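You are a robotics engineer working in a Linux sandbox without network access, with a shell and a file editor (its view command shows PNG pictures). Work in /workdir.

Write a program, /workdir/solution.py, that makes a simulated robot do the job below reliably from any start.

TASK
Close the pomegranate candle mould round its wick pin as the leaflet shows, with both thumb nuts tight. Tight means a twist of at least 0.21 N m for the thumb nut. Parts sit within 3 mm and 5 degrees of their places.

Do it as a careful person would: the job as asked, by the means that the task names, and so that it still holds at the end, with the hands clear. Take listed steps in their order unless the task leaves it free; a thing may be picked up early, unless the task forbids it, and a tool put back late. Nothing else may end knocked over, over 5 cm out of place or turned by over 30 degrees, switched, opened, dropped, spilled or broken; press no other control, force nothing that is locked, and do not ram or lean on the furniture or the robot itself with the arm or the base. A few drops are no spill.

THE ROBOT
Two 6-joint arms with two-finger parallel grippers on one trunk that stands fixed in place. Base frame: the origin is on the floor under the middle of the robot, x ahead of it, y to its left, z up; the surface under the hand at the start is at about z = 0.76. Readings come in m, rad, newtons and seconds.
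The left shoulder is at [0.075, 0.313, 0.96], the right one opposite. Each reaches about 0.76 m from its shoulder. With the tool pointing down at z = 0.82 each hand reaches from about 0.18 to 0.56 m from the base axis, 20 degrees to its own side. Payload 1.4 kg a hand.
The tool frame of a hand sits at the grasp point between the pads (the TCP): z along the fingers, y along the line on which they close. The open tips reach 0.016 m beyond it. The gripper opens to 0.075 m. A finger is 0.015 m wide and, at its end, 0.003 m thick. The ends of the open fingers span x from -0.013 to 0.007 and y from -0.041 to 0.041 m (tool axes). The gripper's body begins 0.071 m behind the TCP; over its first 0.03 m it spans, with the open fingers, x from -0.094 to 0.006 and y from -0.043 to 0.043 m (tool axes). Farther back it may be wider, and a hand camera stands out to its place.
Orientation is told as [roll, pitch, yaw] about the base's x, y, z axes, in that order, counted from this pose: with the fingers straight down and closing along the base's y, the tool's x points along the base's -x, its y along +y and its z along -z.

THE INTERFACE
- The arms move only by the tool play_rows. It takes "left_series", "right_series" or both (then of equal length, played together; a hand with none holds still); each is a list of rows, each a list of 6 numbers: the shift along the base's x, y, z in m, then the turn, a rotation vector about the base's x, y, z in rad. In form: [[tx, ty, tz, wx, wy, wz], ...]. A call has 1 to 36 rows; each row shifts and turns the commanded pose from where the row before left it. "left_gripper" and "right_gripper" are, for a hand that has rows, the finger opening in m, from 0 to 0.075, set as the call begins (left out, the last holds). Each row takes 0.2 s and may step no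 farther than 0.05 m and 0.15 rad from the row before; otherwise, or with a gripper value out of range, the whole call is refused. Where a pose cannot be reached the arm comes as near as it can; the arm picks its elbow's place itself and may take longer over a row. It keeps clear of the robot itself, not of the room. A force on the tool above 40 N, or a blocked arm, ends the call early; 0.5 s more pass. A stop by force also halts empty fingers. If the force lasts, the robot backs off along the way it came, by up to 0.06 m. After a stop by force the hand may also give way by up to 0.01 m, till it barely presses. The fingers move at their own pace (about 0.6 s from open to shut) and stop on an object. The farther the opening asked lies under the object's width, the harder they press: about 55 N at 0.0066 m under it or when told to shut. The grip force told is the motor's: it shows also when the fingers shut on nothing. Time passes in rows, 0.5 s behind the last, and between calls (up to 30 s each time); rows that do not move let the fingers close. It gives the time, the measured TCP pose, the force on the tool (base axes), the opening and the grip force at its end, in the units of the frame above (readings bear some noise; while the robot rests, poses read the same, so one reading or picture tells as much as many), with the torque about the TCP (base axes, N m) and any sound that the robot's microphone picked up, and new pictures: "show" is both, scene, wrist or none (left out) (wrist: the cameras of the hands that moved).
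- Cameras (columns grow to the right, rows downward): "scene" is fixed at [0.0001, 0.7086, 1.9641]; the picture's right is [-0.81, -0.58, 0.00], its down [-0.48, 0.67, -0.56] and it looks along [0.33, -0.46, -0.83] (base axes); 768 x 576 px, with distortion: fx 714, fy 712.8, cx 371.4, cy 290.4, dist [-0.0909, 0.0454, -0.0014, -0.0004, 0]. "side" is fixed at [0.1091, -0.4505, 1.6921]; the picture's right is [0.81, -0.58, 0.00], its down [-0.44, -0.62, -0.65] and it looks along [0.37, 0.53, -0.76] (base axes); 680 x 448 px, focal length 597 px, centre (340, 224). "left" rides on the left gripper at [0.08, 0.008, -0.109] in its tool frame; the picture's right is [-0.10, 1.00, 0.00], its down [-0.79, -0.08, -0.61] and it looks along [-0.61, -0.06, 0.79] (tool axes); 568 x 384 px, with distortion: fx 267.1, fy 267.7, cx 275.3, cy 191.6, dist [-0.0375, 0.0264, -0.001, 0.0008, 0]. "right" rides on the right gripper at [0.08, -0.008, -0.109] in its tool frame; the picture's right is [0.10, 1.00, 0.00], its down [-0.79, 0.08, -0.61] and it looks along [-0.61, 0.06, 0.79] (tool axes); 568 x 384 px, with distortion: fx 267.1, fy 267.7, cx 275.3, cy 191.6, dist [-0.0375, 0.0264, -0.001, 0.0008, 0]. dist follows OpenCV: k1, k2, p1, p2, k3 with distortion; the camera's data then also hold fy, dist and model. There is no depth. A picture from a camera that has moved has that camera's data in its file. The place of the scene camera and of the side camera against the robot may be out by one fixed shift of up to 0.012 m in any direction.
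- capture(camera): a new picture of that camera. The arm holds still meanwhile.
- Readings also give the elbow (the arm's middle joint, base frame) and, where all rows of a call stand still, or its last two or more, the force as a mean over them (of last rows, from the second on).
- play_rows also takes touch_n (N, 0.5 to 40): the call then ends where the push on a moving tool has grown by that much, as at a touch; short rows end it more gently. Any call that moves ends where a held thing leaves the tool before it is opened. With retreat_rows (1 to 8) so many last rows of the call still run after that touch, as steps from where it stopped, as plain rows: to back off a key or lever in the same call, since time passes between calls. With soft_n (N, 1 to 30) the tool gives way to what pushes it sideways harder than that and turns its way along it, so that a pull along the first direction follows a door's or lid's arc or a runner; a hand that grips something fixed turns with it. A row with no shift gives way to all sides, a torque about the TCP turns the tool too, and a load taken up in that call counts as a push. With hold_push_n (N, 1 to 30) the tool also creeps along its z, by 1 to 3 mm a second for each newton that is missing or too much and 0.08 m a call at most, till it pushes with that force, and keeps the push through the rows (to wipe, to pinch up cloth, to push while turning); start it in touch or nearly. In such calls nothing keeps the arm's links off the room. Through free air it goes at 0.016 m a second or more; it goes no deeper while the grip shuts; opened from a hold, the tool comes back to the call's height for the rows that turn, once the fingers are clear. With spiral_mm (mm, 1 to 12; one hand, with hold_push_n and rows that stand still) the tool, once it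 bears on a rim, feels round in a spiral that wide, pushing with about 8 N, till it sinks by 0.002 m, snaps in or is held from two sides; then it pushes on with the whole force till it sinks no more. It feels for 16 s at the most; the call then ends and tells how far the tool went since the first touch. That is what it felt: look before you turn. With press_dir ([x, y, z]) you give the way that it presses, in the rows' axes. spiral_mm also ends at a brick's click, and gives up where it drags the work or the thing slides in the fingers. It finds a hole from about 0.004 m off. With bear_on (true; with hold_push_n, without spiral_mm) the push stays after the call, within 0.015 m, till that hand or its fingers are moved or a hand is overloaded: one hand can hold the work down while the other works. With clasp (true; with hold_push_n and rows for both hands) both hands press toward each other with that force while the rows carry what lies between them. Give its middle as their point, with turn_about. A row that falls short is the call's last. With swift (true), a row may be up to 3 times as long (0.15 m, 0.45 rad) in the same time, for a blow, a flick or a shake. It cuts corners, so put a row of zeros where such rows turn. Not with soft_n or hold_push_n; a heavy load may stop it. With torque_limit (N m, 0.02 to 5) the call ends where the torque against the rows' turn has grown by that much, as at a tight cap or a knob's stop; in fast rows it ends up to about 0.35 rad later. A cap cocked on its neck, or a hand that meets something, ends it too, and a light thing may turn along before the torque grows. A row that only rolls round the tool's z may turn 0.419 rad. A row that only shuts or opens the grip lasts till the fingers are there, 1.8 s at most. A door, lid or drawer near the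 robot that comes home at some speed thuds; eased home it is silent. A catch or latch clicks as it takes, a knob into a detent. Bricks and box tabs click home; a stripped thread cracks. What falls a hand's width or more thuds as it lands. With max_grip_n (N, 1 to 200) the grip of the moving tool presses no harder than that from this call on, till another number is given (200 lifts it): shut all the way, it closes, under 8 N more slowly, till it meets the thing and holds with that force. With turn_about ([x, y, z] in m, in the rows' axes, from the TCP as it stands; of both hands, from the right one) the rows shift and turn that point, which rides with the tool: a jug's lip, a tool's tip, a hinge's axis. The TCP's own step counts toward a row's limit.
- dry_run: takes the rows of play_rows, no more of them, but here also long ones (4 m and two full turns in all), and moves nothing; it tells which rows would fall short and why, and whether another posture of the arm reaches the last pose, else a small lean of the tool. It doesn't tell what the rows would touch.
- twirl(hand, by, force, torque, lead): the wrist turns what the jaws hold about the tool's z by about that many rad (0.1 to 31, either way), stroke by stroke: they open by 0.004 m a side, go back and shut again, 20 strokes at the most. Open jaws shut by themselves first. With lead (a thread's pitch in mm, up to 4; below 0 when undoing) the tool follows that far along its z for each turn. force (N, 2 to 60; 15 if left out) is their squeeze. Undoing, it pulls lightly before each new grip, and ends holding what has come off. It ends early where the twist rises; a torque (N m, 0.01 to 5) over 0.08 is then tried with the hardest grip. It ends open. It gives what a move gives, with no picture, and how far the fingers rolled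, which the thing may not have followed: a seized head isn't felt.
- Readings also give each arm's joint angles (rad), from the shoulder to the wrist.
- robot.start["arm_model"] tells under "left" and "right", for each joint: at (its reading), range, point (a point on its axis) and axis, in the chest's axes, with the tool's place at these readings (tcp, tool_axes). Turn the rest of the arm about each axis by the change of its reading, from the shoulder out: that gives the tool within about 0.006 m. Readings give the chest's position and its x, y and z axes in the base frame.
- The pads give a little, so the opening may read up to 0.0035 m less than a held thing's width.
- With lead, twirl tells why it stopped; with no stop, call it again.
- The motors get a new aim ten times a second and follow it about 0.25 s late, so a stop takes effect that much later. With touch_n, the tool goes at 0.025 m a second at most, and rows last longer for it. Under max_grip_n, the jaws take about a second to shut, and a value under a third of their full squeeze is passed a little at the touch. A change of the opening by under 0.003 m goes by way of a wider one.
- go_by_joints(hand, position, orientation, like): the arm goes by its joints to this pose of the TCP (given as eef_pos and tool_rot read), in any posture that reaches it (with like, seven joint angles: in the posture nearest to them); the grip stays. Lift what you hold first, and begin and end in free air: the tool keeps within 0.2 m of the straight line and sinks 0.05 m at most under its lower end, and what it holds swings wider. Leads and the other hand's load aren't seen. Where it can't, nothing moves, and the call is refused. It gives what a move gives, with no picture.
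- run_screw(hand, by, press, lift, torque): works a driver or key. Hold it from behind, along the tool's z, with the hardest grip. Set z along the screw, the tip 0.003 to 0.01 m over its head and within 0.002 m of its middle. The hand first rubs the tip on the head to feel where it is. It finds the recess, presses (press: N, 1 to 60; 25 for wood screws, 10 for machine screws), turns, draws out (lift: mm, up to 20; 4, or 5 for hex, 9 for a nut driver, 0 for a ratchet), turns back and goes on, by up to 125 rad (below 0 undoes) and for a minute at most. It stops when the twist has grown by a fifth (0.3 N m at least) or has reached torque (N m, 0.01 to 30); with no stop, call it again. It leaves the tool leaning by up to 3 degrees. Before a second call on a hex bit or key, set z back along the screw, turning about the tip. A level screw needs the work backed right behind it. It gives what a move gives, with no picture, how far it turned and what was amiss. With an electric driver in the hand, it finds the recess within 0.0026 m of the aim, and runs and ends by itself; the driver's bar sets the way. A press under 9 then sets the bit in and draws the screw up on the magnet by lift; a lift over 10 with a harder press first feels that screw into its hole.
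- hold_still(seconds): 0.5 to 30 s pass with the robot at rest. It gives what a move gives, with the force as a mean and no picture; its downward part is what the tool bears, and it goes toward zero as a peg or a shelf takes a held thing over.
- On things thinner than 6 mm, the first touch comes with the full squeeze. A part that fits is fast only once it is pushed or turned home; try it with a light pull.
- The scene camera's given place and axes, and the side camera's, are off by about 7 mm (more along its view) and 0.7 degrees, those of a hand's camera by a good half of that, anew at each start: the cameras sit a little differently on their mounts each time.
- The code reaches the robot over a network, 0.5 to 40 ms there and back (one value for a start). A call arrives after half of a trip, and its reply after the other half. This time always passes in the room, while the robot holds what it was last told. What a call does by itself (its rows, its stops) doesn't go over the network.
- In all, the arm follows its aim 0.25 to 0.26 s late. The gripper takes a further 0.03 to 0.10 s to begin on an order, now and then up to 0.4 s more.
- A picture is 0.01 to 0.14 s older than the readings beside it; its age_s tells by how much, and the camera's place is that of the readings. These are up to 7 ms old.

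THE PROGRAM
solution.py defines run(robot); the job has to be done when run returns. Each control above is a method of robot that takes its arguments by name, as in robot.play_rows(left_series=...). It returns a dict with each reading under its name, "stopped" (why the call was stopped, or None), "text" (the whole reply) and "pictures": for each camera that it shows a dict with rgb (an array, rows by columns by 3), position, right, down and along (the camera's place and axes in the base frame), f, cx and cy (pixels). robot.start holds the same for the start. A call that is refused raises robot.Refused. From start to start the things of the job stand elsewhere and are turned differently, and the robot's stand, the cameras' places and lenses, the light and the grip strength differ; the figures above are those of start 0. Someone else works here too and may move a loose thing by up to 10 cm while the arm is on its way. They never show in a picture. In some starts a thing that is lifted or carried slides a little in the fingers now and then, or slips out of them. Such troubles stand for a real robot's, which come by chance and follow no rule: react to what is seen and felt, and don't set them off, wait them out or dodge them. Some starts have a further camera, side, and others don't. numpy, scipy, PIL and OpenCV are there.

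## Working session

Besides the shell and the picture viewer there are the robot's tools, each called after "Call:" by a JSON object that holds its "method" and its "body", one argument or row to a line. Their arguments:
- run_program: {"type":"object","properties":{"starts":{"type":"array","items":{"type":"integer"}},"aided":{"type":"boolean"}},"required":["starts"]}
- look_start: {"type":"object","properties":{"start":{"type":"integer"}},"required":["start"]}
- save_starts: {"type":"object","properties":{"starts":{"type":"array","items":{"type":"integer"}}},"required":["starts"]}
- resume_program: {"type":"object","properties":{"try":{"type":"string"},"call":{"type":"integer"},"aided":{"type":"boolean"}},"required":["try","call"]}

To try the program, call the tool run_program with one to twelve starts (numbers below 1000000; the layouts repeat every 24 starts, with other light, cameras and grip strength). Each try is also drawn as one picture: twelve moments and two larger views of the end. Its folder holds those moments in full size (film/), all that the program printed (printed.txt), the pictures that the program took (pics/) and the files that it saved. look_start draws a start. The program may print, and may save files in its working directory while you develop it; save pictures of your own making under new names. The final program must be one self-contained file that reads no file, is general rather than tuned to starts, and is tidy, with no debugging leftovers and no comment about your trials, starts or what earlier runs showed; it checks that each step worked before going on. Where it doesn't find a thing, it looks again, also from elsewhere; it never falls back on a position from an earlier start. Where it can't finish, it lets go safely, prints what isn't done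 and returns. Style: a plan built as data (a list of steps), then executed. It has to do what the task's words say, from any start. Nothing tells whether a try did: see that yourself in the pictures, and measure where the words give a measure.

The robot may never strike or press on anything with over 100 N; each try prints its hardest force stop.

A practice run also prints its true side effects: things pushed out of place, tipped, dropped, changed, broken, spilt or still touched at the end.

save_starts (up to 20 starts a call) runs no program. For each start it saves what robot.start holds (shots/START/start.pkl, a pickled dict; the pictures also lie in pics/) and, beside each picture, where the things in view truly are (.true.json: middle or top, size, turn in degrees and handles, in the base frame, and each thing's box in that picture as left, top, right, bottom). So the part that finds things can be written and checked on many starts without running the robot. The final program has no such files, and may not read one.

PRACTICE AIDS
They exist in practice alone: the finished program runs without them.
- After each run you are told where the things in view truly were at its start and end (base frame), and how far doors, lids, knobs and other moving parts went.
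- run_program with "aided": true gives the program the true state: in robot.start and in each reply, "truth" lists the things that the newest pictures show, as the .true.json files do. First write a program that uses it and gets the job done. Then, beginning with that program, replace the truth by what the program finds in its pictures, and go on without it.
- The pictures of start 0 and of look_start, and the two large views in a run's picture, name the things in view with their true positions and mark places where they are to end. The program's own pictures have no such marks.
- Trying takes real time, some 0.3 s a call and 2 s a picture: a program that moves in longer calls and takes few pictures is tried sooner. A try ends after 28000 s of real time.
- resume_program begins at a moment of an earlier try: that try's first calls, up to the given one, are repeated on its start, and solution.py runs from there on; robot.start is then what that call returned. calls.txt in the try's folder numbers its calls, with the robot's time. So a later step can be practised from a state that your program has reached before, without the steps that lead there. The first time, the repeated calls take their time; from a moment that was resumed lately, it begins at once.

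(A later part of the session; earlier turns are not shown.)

```bash
cd /workdir; ls runs | tail -12; wc -l src/*; for s in 408 6; do echo "=== $s"; grep -n "toppled\|lies\|MISS\|grasp\|##" runs/047_start$s/log.txt | cut -c1-220 | tail -40; done
```

```text
042_start410
042_start411
043_start408
044_start408
045_start408
046_start408
047_start1
047_start3
047_start4
047_start408
047_start6
047_start9
   22 src/00_head.py
   89 src/10_geometry.py
  198 src/20_shapes.py
  227 src/30_vision.py
  240 src/40_arm.py
   89 src/50_belief.py
  352 src/60_scene.py
  301 src/70_handling.py
  232 src/80_job.py
 1750 total
=== 408
72:[65]  grasp lower mould half left lean20 [ 0.  0. 30.] (0, 0.07500000000000001) 1.0s
107:[105]  grasp wick pin left lean15 [ 0.  0. 55.] (0, 0.02) 1.7s
128:[126]     MISS clamp pla m0.00 s0.00 
129:[126]     MISS lower mou m0.00 s0.00 
133:[131]     MISS clamp pla m0.00 s0.00 
134:[131]     MISS lower mou m0.00 s0.00 
168:[167]  toppled False   [68. 49.] scores 0.13 0.18 0.24 0.19
175:[182]  lies False [441.5 -51.3 767. ] 
182:[191]  lies True [525.6 116.8 767. ] err[ 1.5 -5.1  2. ] tilt 80.6/80
183:[191]  grasp wick pin left lean65 [-16.3  -2.9  77.7] (0, 0.02) 0.8s
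282:[277] ## To recover: the wick pin slipped out of the fingers.
308:[304]  toppled False   [75.  8.] scores 0.11 0.23 0.24 0.18
313:[316]  lies False [510.1  -4.  767. ] 
320:[336]  lies False [414.4 272.2 767. ] 
327:[355]  lies False [739.8 -75.7 767. ] 
332:[367]  lies False [ 399.6 -148.6  767. ] 
336:[376]  lies False [ 310.7 -133.5  767. ] 
345:[393]  lies True [ 556.9 -329.2  767. ] err[  25.6 -411.7    8.1] tilt 87.6/90
346:[393]  grasp wick pin right lean60 [-16.2   2.9  79.5] (0, 0.02) 1.1s
348:[396]     MISS wick pin m0.23 s1.00 sur1.2
349:[396] ## To recover: the wick pin isn't where it was.
357:[410]  lies True [ 554.6 -332.7  767. ] err[  25.5 -410.8    6.8] tilt 88.4/90
358:[410]  grasp wick pin right lean115 [-16.3   2.9   7.3] (0, 0.02) 1.0s
360:[413]     MISS wick pin m0.24 s0.78 sur0.8
361:[413] ## To recover: the wick pin isn't where it was.
369:[427]  lies True [ 553.2 -330.6  767. ] err[  27.3 -411.8    2.3] tilt 93.7/90
370:[427]  grasp wick pin right lean125 [-16.1   2.8   3.6] (0, 0.02) 1.3s
372:[430]     MISS wick pin m0.31 s1.00 sur1.5
373:[430] ## To recover: the wick pin isn't where it was.
375:[433] ## Not done: recover; misplace; recover; misplace; recover.
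376:[433] ## 05:26:20 calls 433 pics 114 real 934s (moves 740, pics 97)
=== 6
68:[63]  grasp lower mould half left lean15 [ 0.  0. 30.] (0, 0.07500000000000001) 2.2s
89:[89]     MISS clamp pla m0.00 s0.00 
104:[104]  grasp wick pin left lean10 [ 0.  0. 55.] (0, 0.02) 1.8s
155:[156]  toppled True [-50.6   4. ] err[ 3.  10.5  0.8] tilt 62.3/62 [-24.   3.] scores 0.73 0.66 0.66 0.88
156:[156]  grasp wick pin left lean45 [-15.6   0.   85.6] (0, 0.02) 1.4s
201:[201] ## pin in again
203:[201]  grasp wick pin left lean5 [ 0.  0. 55.] (0, 0.02) 1.9s
255:[253] ## pin in again
257:[253]  grasp wick pin left lean10 [ 0.  0. 55.] (0, 0.02) 2.1s
308:[305]  toppled True [-27.6  49.6] err[11.2  4.6  0.5] tilt 82.5/90 [-11.  26.] scores 0.63 0.67 0.39 0.56
309:[305]  grasp wick pin left lean45 [-15.3   2.7  85.6] (0, 0.02) 0.6s
316:[311]     MISS wick pin m0.00 s0.00 
320:[314]     MISS wick pin m0.00 s0.00 
356:[353] ## To recover: not in the mould.
382:[377]  toppled False   [ 69. -20.] scores 0.17 0.16 0.23 0.25
390:[400]  lies False [347.8 213.  767. ] 
395:[413]  lies False [ 333.4 -118.2  767. ] 
400:[425]  lies False [ 652.6 -182.5  767. ] 
407:[445]  lies False [ 530.6 -343.4  767. ] 
411:[454]  lies False [ 493.  -141.7  767. ] 
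417:[471]  lies False [ 483.8 -352.   767. ] 
421:[480]  lies False [ 402.8 -261.3  767. ] 
430:[497]  lies True [ 563.8 -403.9  767. ] err[  57.9 -406.8   -1.9] tilt 92.7/90
431:[497]  grasp wick pin right lean115 [-16.3   2.9   7.3] (0, 0.02) 1.0s
433:[500]     MISS wick pin m0.22 s1.00 sur0.9
434:[500] ## To recover: the wick pin isn't where it was.
439:[514]  lies False [ 636.  -495.4  767. ] 
446:[523]  lies True [ 563.6 -410.1  767. ] err[  56.3 -408.7   -0.9] tilt 92.8/90
447:[523]  grasp wick pin right lean115 [-15.6   5.7   7.3] (0, 0.02) 1.1s
449:[526]     MISS wick pin m0.24 s0.82 sur0.2
450:[526] ## To recover: the wick pin isn't where it was.
458:[540]  lies True [ 563.8 -402.2  767. ] err[  52.4 -411.3    4.9] tilt 93.6/90
459:[540]  grasp wick pin right lean55 [-16.3   0.   81.4] (0, 0.02) 1.3s
461:[543]     MISS wick pin m0.23 s1.00 sur0.8
462:[543] ## To recover: the wick pin isn't where it was.
464:[546] ## Not done: recover.
465:[546] ## 05:28:59 calls 546 pics 147 real 1047s (moves 813, pics 124)
```

```bash
cd /workdir; cat src/60_scene*; 
```

```text
# ---------------------------------------------------------------- finding the parts

NEAREST, FARTHEST, WIDEST = 0.15, 0.82, 0.6  # of the work area
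LEAFLET_AT = 0.74  # what is printed on the leaflet seems to lie beyond this
MIDDLE_SPOTS = [(0.45, 0.0), (0.45, 0.14), (0.45, -0.14), (0.58, 0.0), (0.33, 0.0)]
SURVEY_SPOTS = [(0.53, 0.27), (0.56, -0.27), (0.63, -0.08), (0.63, -0.42), (0.63, 0.15), (0.63, 0.4), (0.4, -0.35), (0.4, 0.35),
                (0.45, -0.1), (0.45, 0.1), (0.3, -0.1), (0.3, 0.15)]
PLATE_VIEWS = [(0.22, 0, 0.15), (0.2, -0.9, 0.1), (0.2, 0.9, 0.1), (0.22, 0.4, 0.45), (0.18, -0.4, 0)]  # distance, swing, pitch
CLOSE_VIEWS = [(0, 0.1, 0.72, 0.12), (0.7, 0.5, 0.62, 0.12), (-0.7, 0.5, 0.5, 0)]  # swing, pitch, match and lead needed
PUSHED = spread((4, 4, 0), (0, 0, 3))
IN_HOLDER, PIN_DEPTH, PIN_PLAY = shift(z=4 * MM), 10 * MM, spread(0.4, (3, 3, 1))
PIN_LEANS = np.array([shift(z=5 * MM) @ turn(x, y) @ shift(z=-5 * MM)
                      for x, y in product(np.arange(-26, 27) * 0.25 * DEG, repeat=2)])
PATCH_AREAS = {"pink": 0.122 * 0.058, "yellow": 0.028 ** 2}


def in_work_area(point, farthest=LEAFLET_AT):
    return NEAREST < point[0] < farthest and abs(point[1]) < WIDEST


class Scene:
    """The arms and the parts, and the looking that keeps track of them."""

    def __init__(self, robot):
        self.arms = self.left, self.right = Arm(robot, "left"), Arm(robot, "right")
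        self.things = [Thing(shape) for shape in (PLATE, LOWER, UPPER, HOLDER, PIN, NUT, NUT)]
        self.plate, self.lower, self.upper, self.holder, self.pin, *self.nuts = self.things
        self.belief, self.searches = Belief(), Counter()
        for arm in self.arms:
            self.belief.reset(arm, ARM_SPREAD)

    def park(self, *arms):
        for arm in arms or self.arms:
            out_of_the_way = hand_pose((0.28, 0.42 * np.sign(arm.shoulder[1]), 1.0), 0, 0)
            if norm(arm.fingers()[:3, 3] - out_of_the_way[:3, 3]) > 0.05:
                arm.travel(out_of_the_way)

    def make_room_for(self, arm):
        self.park(*(other for other in self.arms if other is not arm))

    def arm_for(self, point):
        """The free arm on that side, or near the middle the one that is there already."""
        def rank(arm):
            return bool(arm.load), norm(arm.shoulder - point) + 0.4 * norm(arm.fingers()[:3, 3] - point)
        return min(self.arms, key=rank)

    def aim_camera(self, arm, point, distance, swing=0.0, pitch=0.1):
        self.make_room_for(arm)
        arm.travel(arm.outlook(point, distance, swing, pitch))

    def look(self, arm):
        view = arm.look()
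        self.belief.forget_posture(arm)
        if arm.load:
            self.measure_load(arm, view)
        return view

    def measure_load(self, arm, view):
        """Sees how the load sits in the fingers, which let it slide along their pads but hardly across them."""
        lever = adjoint(arm.as_grasped)
        prior = lever.T @ stiffness((2, 0.5, 2), (0.7, 2, 0.7)) @ lever
        def fit_from(start, reach=8):
            return view.fit(arm.load.shape, inv(arm.lens) @ start, prior, reach)
        def merit(fit):
            return (fit.match - 0.35) * fit.seen
        fit, expected = fit_from(arm.as_grasped), max(arm.load_match - 0.15, GOOD_MATCH)
        if fit.match < expected:
            fit = max(fit, fit_from(arm.in_hand, 2), key=merit)
        if fit.match < expected:
            slides = product((0, -4, 4), (0, 4, 8, 12), (0, -5, 5))
            starts = [shift(x * MM, 0, z * MM) @ turn(y=y * DEG) @ arm.in_hand for x, z, y in slides]
            other = fit_from(arm.lens @ max(map(fit_from, starts), key=merit).pose)
            if other.match > max(fit.match + 0.1, 0.55) and merit(other) > merit(fit):
                fit, arm.as_grasped = other, arm.lens @ other.pose
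        if fit.match > GOOD_MATCH:
            arm.in_hand, arm.load_match = arm.lens @ fit.pose, fit.match
        arm.doubtful = arm.doubtful or arm.load.shape is NUT and fit.match < GOOD_MATCH
        arm.load.place = arm.fingers() @ arm.in_hand

    def screened(self, thing):
        """The thing's shape, with the other things as what may hide it."""
        screens = []
        for other in self.things:
            if other.base is thing or other is not thing and other.pose is not None and thing.pose is not None:
                T = other.place if other.base is thing else inv(thing.pose) @ other.pose
                screens += [(T, ends) for ends in other.shape.boxes if norm(T[:3, 3]) < 0.2]
        return replace(thing.shape, screens=screens)

    def track(self, arm, view, thing):
        """Corrects the belief by this view of the thing, if it shows about where it is expected."""
        if thing.pose is None:
            return False
        shape = self.screened(thing)
        T, _, cov = self.belief.expect(arm, thing)
        prior = inv(4 * cov + np.diag(spread(1, 0.7) ** 2))
        fits = [view.fit(shape, start, prior, 6) for start in (T, view.slide(shape, T)[1])]
        fits = [view.fit(shape, fit.pose, prior / 4, 2) for fit in fits if fit.match]
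        for fit in sorted(fits, key=lambda fit: -fit.match * fit.seen ** 0.2):
            if thing.base is None and fit.match > SURE_MATCH and fit.seen > 0.5 and self.belief.surprise(arm, thing, fit) > 6:
                self.belief.loosen(thing, PUSHED)
            if fit.match > GOOD_MATCH and fit.seen > 0.1 and self.belief.surprise(arm, thing, fit) < 7:
                self.belief.correct(arm, thing, fit)
                return True
        return False

    def observe(self, arm, *things):
        """Takes a picture, and gives those of the things that it shows in their places."""
        view = self.look(arm)
        return [thing for thing in things if self.track(arm, view, thing)]

    def confirm(self, thing, needed=2):
        """Whether so many views from different sides show the thing in its place on the mould; if not, it counts as lost."""
        point, under = thing.shape.middle(thing.pose), [part for part in self.mould() if part is not thing]
        arm, views = self.arm_for(point), []
        for swing in (0.6, -0.6, 0, 1.1, -1.1):
            self.aim_camera(arm, point, 0.17, swing)
            shown = self.observe(arm, *under, thing)
            if under[-1] in shown:
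                views.append(thing in shown)
            if sum(views) == needed:
                return True
        if len(views) < needed:
            self.plate.lose(point)
            raise Setback("the mould isn't where it was")
        thing.lose(point)
        return False

    def pin_shows(self, base, places, lowest, needed):
        """Whether views from four sides show the pin, from so many mm up, at one of the places on the base; it is then found."""
        point = PIN.middle(base.pose @ places.mean(0) @ shift(z=0.018))
        arm, scores = self.arm_for(point), []
        for swing in (1.1, 0.4, -0.4, -1.1):
            self.aim_camera(arm, point, 0.17, swing)
            view = self.look(arm)
            if any([self.track(arm, view, part) for part in (self.mould() if base is self.plate else [base])]):
                scores.append(view.pin_scores(self.belief.expect(arm, base)[0] @ places, lowest))
        if len(scores) < 3:
            base.lose(point)
            raise Setback(f"the {base.name} isn't where it was")
        score = np.mean(scores, 0)
        self.belief.put(self.pin, places[score.argmax()], PIN_PLAY, base)
        if score.max() < needed:
            self.pin.lose(point)
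        return self.pin.place is not None

    def pin_stands(self, base, place):
        """Whether the pin stands at this place on the base; it is then known how it leans."""
        return self.pin_shows(base, place @ PIN_LEANS, PIN_LENGTH / 2, PIN_SHOWS)

    def mould(self):
        """What shows of the mould: the plate, and the topmost half on it."""
        return [self.plate] + [half for half in (self.lower, self.upper) if half.base is self.plate][-1:]

    def adopt(self, arm, view, thing, fit):
        """Takes the fit for the thing's new place."""
        T = view.camera @ fit.pose
        if thing is self.plate:
            self.belief.put(thing, shift(z=TABLE - T[2, 3]) @ upright(T), spread((30, 30, 0.5), (0.05, 0.05, 10)))
        elif tilt(T) < 15 * DEG:
            self.belief.put(thing, upright(T), spread(20, (3, 3, 1 if thing.shape is NUT else 10)))
        else:
            self.belief.put(thing, T, spread(20, (10, 10, 1)))
        self.belief.correct(arm, thing, fit)

    def spot_plate(self, arm, view):
        """Looks for the plate all over the view: any red spot may be one of its wax drops."""
        places = [view.on_level(pixel, TABLE + PLATE_TOP * MM) for pixel in view.drops[view.free(view.drops)]]
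        guesses = [shift(*place) @ spin @ shift(*-drop) for place in places if in_work_area(place) and view.distance(place) < 0.42
                   for drop in PLATE.drops[[0, -1]] for spin in spins(60)]
        fit = view.search(self.screened(self.plate), guesses, 12)
        if fit.match < SURE_MATCH or fit.seen < 0.5:
            return False
        if self.plate.pose is not None and self.belief.surprise(arm, self.plate, fit) < 10:
            self.belief.correct(arm, self.plate, fit)
        else:
            self.adopt(arm, view, self.plate, fit)
        return True

    def find_plate(self, arm):
        for swing in (0, 0.6, -0.6):
            for spot in MIDDLE_SPOTS:
                self.aim_camera(arm, np.r_[spot, TABLE], 0.26, swing)
                if self.spot_plate(arm, self.look(arm)):
                    return
        raise Setback("the clamp plate is nowhere to be seen")

    def measure_hand(self, arm):
        """Finds the fingers in the hand's camera, if need be before another background."""
        for spot in SURVEY_SPOTS:
            if arm.find_fingers():
                return
            self.aim_camera(arm, np.r_[spot[0] - 0.1, abs(spot[1]) * np.sign(arm.shoulder[1]), TABLE], 0.3)
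        raise Setback(f"the {arm.side} camera doesn't show the fingers clearly")

    def calibrate(self, arm):
        """Learns the arm's errors from views of the plate, which lies level on the table."""
        self.find_plate(arm)
        views = 0
        for distance, swing, pitch in PLATE_VIEWS:
            self.aim_camera(arm, apply(self.plate.pose, (0, 0, 0.03)), distance, swing * np.sign(arm.shoulder[1]), pitch)
            view = self.look(arm)
            views += self.spot_plate(arm, view) if not views else self.track(arm, view, self.plate) or self.spot_plate(arm, view)
        if views < 4:
            raise Setback(f"the {arm.side} camera doesn't show the plate clearly")

    def strange_patches(self, view, colour):
        """Patches of the colour in the work area that no known thing accounts for."""
        known = [apply(inv(view.camera) @ thing.pose, thing.shape.hull) for thing in self.things
                 if thing.pose is not None and thing.shape.colour == colour]
        view.known = view.outline([hull for hull in known if hull[:, 2].min() > 0.02], 5)
        return [place for place in view.patches(colour, PATCH_AREAS[colour]) if in_work_area(place, FARTHEST)]

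    def beside_plate(self, place):
        return norm(place[:2] - self.plate.pose[:2, 3]) < 0.13

    def recognise(self, view, place, colour):
        """For each shape of that colour and each way that it may lie: its best fit to the patch, on the table or on the mould.

        A printed nut looks like a tipped one, so as far away as the leaflet only what lies flat counts.
        """
        sight = view.camera[:3, 3] - place
        on_mould = filter(self.beside_plate, (place + sight * rise * MM / sight[2] for rise in (20, 45, 77)))
        spots = [shift(*spot - (0, 0, 13 * MM)) for spot in (place, *on_mould)]
        fits = {}
        for shape in (shape for shape in (LOWER, UPPER, HOLDER, NUT) if shape.colour == colour):
            every = int(0.25 / shape.hull[:, 0].max())
            for lie in shape.lies:
                fits[shape, lie] = view.search(shape, [spot @ rest for spot in spots for rest in shape.rests(lie, every)])
        _, (lean, _) = max(fits, key=lambda kind: fits[kind].match)
        return fits if in_work_area(place) or lean % 180 == 0 else dict.fromkeys(fits, NO_FIT)

    def inspect(self, point, colour):
        """Close looks at a patch, till it is plain what it is; where that is a missing thing, it is found."""
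        arm, votes = self.arm_for(point), Counter()
        for swing, pitch, enough, lead in CLOSE_VIEWS:
            self.aim_camera(arm, point, 0.2 if colour == "pink" else 0.17, swing, pitch)
            view = self.look(arm)
            for part in self.mould() if self.beside_plate(point) else []:
                self.track(arm, view, part)
            place = view.on_level(view.project(apply(inv(view.camera), point)), PATCH_LEVEL)
            near = [other for other in self.strange_patches(view, colour) if norm(other - place) < 0.07]
            if not near:
                continue
            fits = self.recognise(view, min(near, key=lambda other: norm(other - place)), colour)
            votes.update({kind: fit.match for kind, fit in fits.items()})
            (kind, best), (_, second) = votes.most_common(2)
            all_agree = best > len(CLOSE_VIEWS) * GOOD_MATCH and fits[kind].match > GOOD_MATCH
            if (fits[kind].match > enough or all_agree) and best - second >= lead:
                for thing in [thing for thing in self.things if thing.shape is kind[0] and thing.place is None][:1]:
                    self.adopt(arm, view, thing, fits[kind])
                return

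    def survey(self, thing, distance):
        """Views of the table, beginning where the thing last was; each survey looks from another side."""
        swing = (0, 0.7, -0.7)[self.searches[thing] % 3]
        self.searches[thing] += 1
        last = thing.last_at
        for spot in SURVEY_SPOTS if last is None else [last[:2]] + sorted(SURVEY_SPOTS, key=lambda spot: norm(spot - last[:2])):
            point = np.r_[spot, TABLE]
            arm = self.arm_for(point)
            self.aim_camera(arm, point, distance, swing)
            yield self.look(arm)

    def find_by_colour(self, thing):
        """Looks for the thing, and on the way finds the other missing things that it sees."""
        inspected = []
        for view in self.survey(thing, 0.3):
            for colour in PATCH_AREAS:
                missing = [other for other in self.things if other.shape.colour == colour and other.place is None]
                places = [place for place in self.strange_patches(view, colour) if view.distance(place) < 0.42] if missing else []
                likeliest = [max(self.recognise(view, place, colour).items(), key=lambda item: item[1].match) for place in places]
                for (shape, _), fit in sorted(likeliest, key=lambda item: -item[1].match):
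                    point = shape.middle(view.camera @ fit.pose)
                    fresh = all(norm(point - other) > 0.02 for other in inspected)
                    if fresh and fit.match > GOOD_MATCH and any(other.place is None for other in missing):
                        inspected.append(point)
                        self.inspect(point, colour)
            if thing.place is not None:
                return

    def pin_lies(self, T):
        """Whether close views from three sides show the pin lying at about this pose; they also tell its place."""
        pin, point, views = self.pin, PIN.middle(T), 0
        arm = self.arm_for(point)
        for tried, swing in enumerate((0, 0.8, -0.8, 0.4, -0.4)):
            self.aim_camera(arm, point, 0.21, swing, 0)
            view = self.look(arm)
            rods = [way for rod in view.lying_pins(point) for way in (rod, rod @ END_OVER_END)
                    if norm(PIN.middle(way) - point) < 0.02 and way[:3, 2] @ T[:3, 2] > np.cos(15 * DEG)]
            if rods:
                if not views:
                    self.belief.put(pin, rods[0], spread(8, (5, 5, 0.1)))
                self.belief.correct(arm, pin, view.fit(PIN, inv(view.camera) @ rods[0], stiffness(3, (2, 2, 0.1)), 3))
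                views += 1
            if views == 3 or tried - views == 2:
                break
        if views < 3:
            pin.lose(pin.last_at)
        return views == 3

    def rods(self, view):
        """What may be the pin, lying on the table or on the lower half; the plate's own edges don't count."""
        def over_plate(points, reach):
            return (abs(apply(inv(self.plate.pose), points)[..., :2]) < reach).all()
        place = view.on_level(view.size * (0.5, 0.3), TABLE + 7 * MM)
        rods = [rod for rod in view.lying_pins(place) if not over_plate(apply(rod, PIN.hull), (0.095, 0.065))]
        if self.lower.base is self.plate and self.beside_plate(place):
            top = apply(self.lower.pose, (0, 0, (LOWER_TOP + 1.5) * MM))
            rods += [rod for rod in view.lying_pins(top) if over_plate(PIN.middle(rod), (0.061, 0.032))]
        return [rod for rod in rods if in_work_area(PIN.middle(rod))]

    def find_pin(self):
        """The pin stands in its holder at first; once lost, it may stand there or in the mould, or lie somewhere."""
        pin, last, tried = self.pin, self.pin.last_at, []
        if last is None:
            self.belief.put(pin, IN_HOLDER, PIN_PLAY, self.holder)
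            return
        for base, place in [(self.holder, IN_HOLDER)] + [(self.plate, self.pin_seat())] * (self.lower.base is self.plate):
            if norm((base.pose @ place)[:2, 3] - last[:2]) < 0.12 and self.pin_stands(base, place):
                return
            pin.lose(last)
        if self.lower.base is self.plate and self.beside_plate(last):
            if self.pin_shows(self.plate, self.lower.place @ toppled_pins(), 4, TOPPLED_SHOWS):
                self.belief.loosen(pin, spread((0.7, 0.7, 2), 0))
                return
        for view in self.survey(pin, 0.22):
            for rod in self.rods(view):
                if all(norm(PIN.middle(rod) - other) > 0.02 for other in tried):
                    tried.append(PIN.middle(rod))
                    if self.pin_lies(rod):
                        return

    def pin_seat(self):
        return self.lower.place @ shift(z=CAVITY_FLOOR * MM - PIN_DEPTH)

    def find(self, *things):
        """Looks for those of the things, and of what they stand on, whose place isn't known."""
        for thing in things:
            if thing.base:
                self.find(thing.base)
            elif thing.place is None and thing is self.plate:
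                self.find_plate(self.arm_for(thing.last_at))
            elif thing.place is None and thing is self.pin:
                self.find(self.plate, self.holder)
                self.find_pin()
            elif thing.place is None:
                self.find(self.plate)
                self.find_by_colour(thing)
            if thing.pose is None:
                raise Setback(f"the {thing.name} is nowhere to be seen")
```

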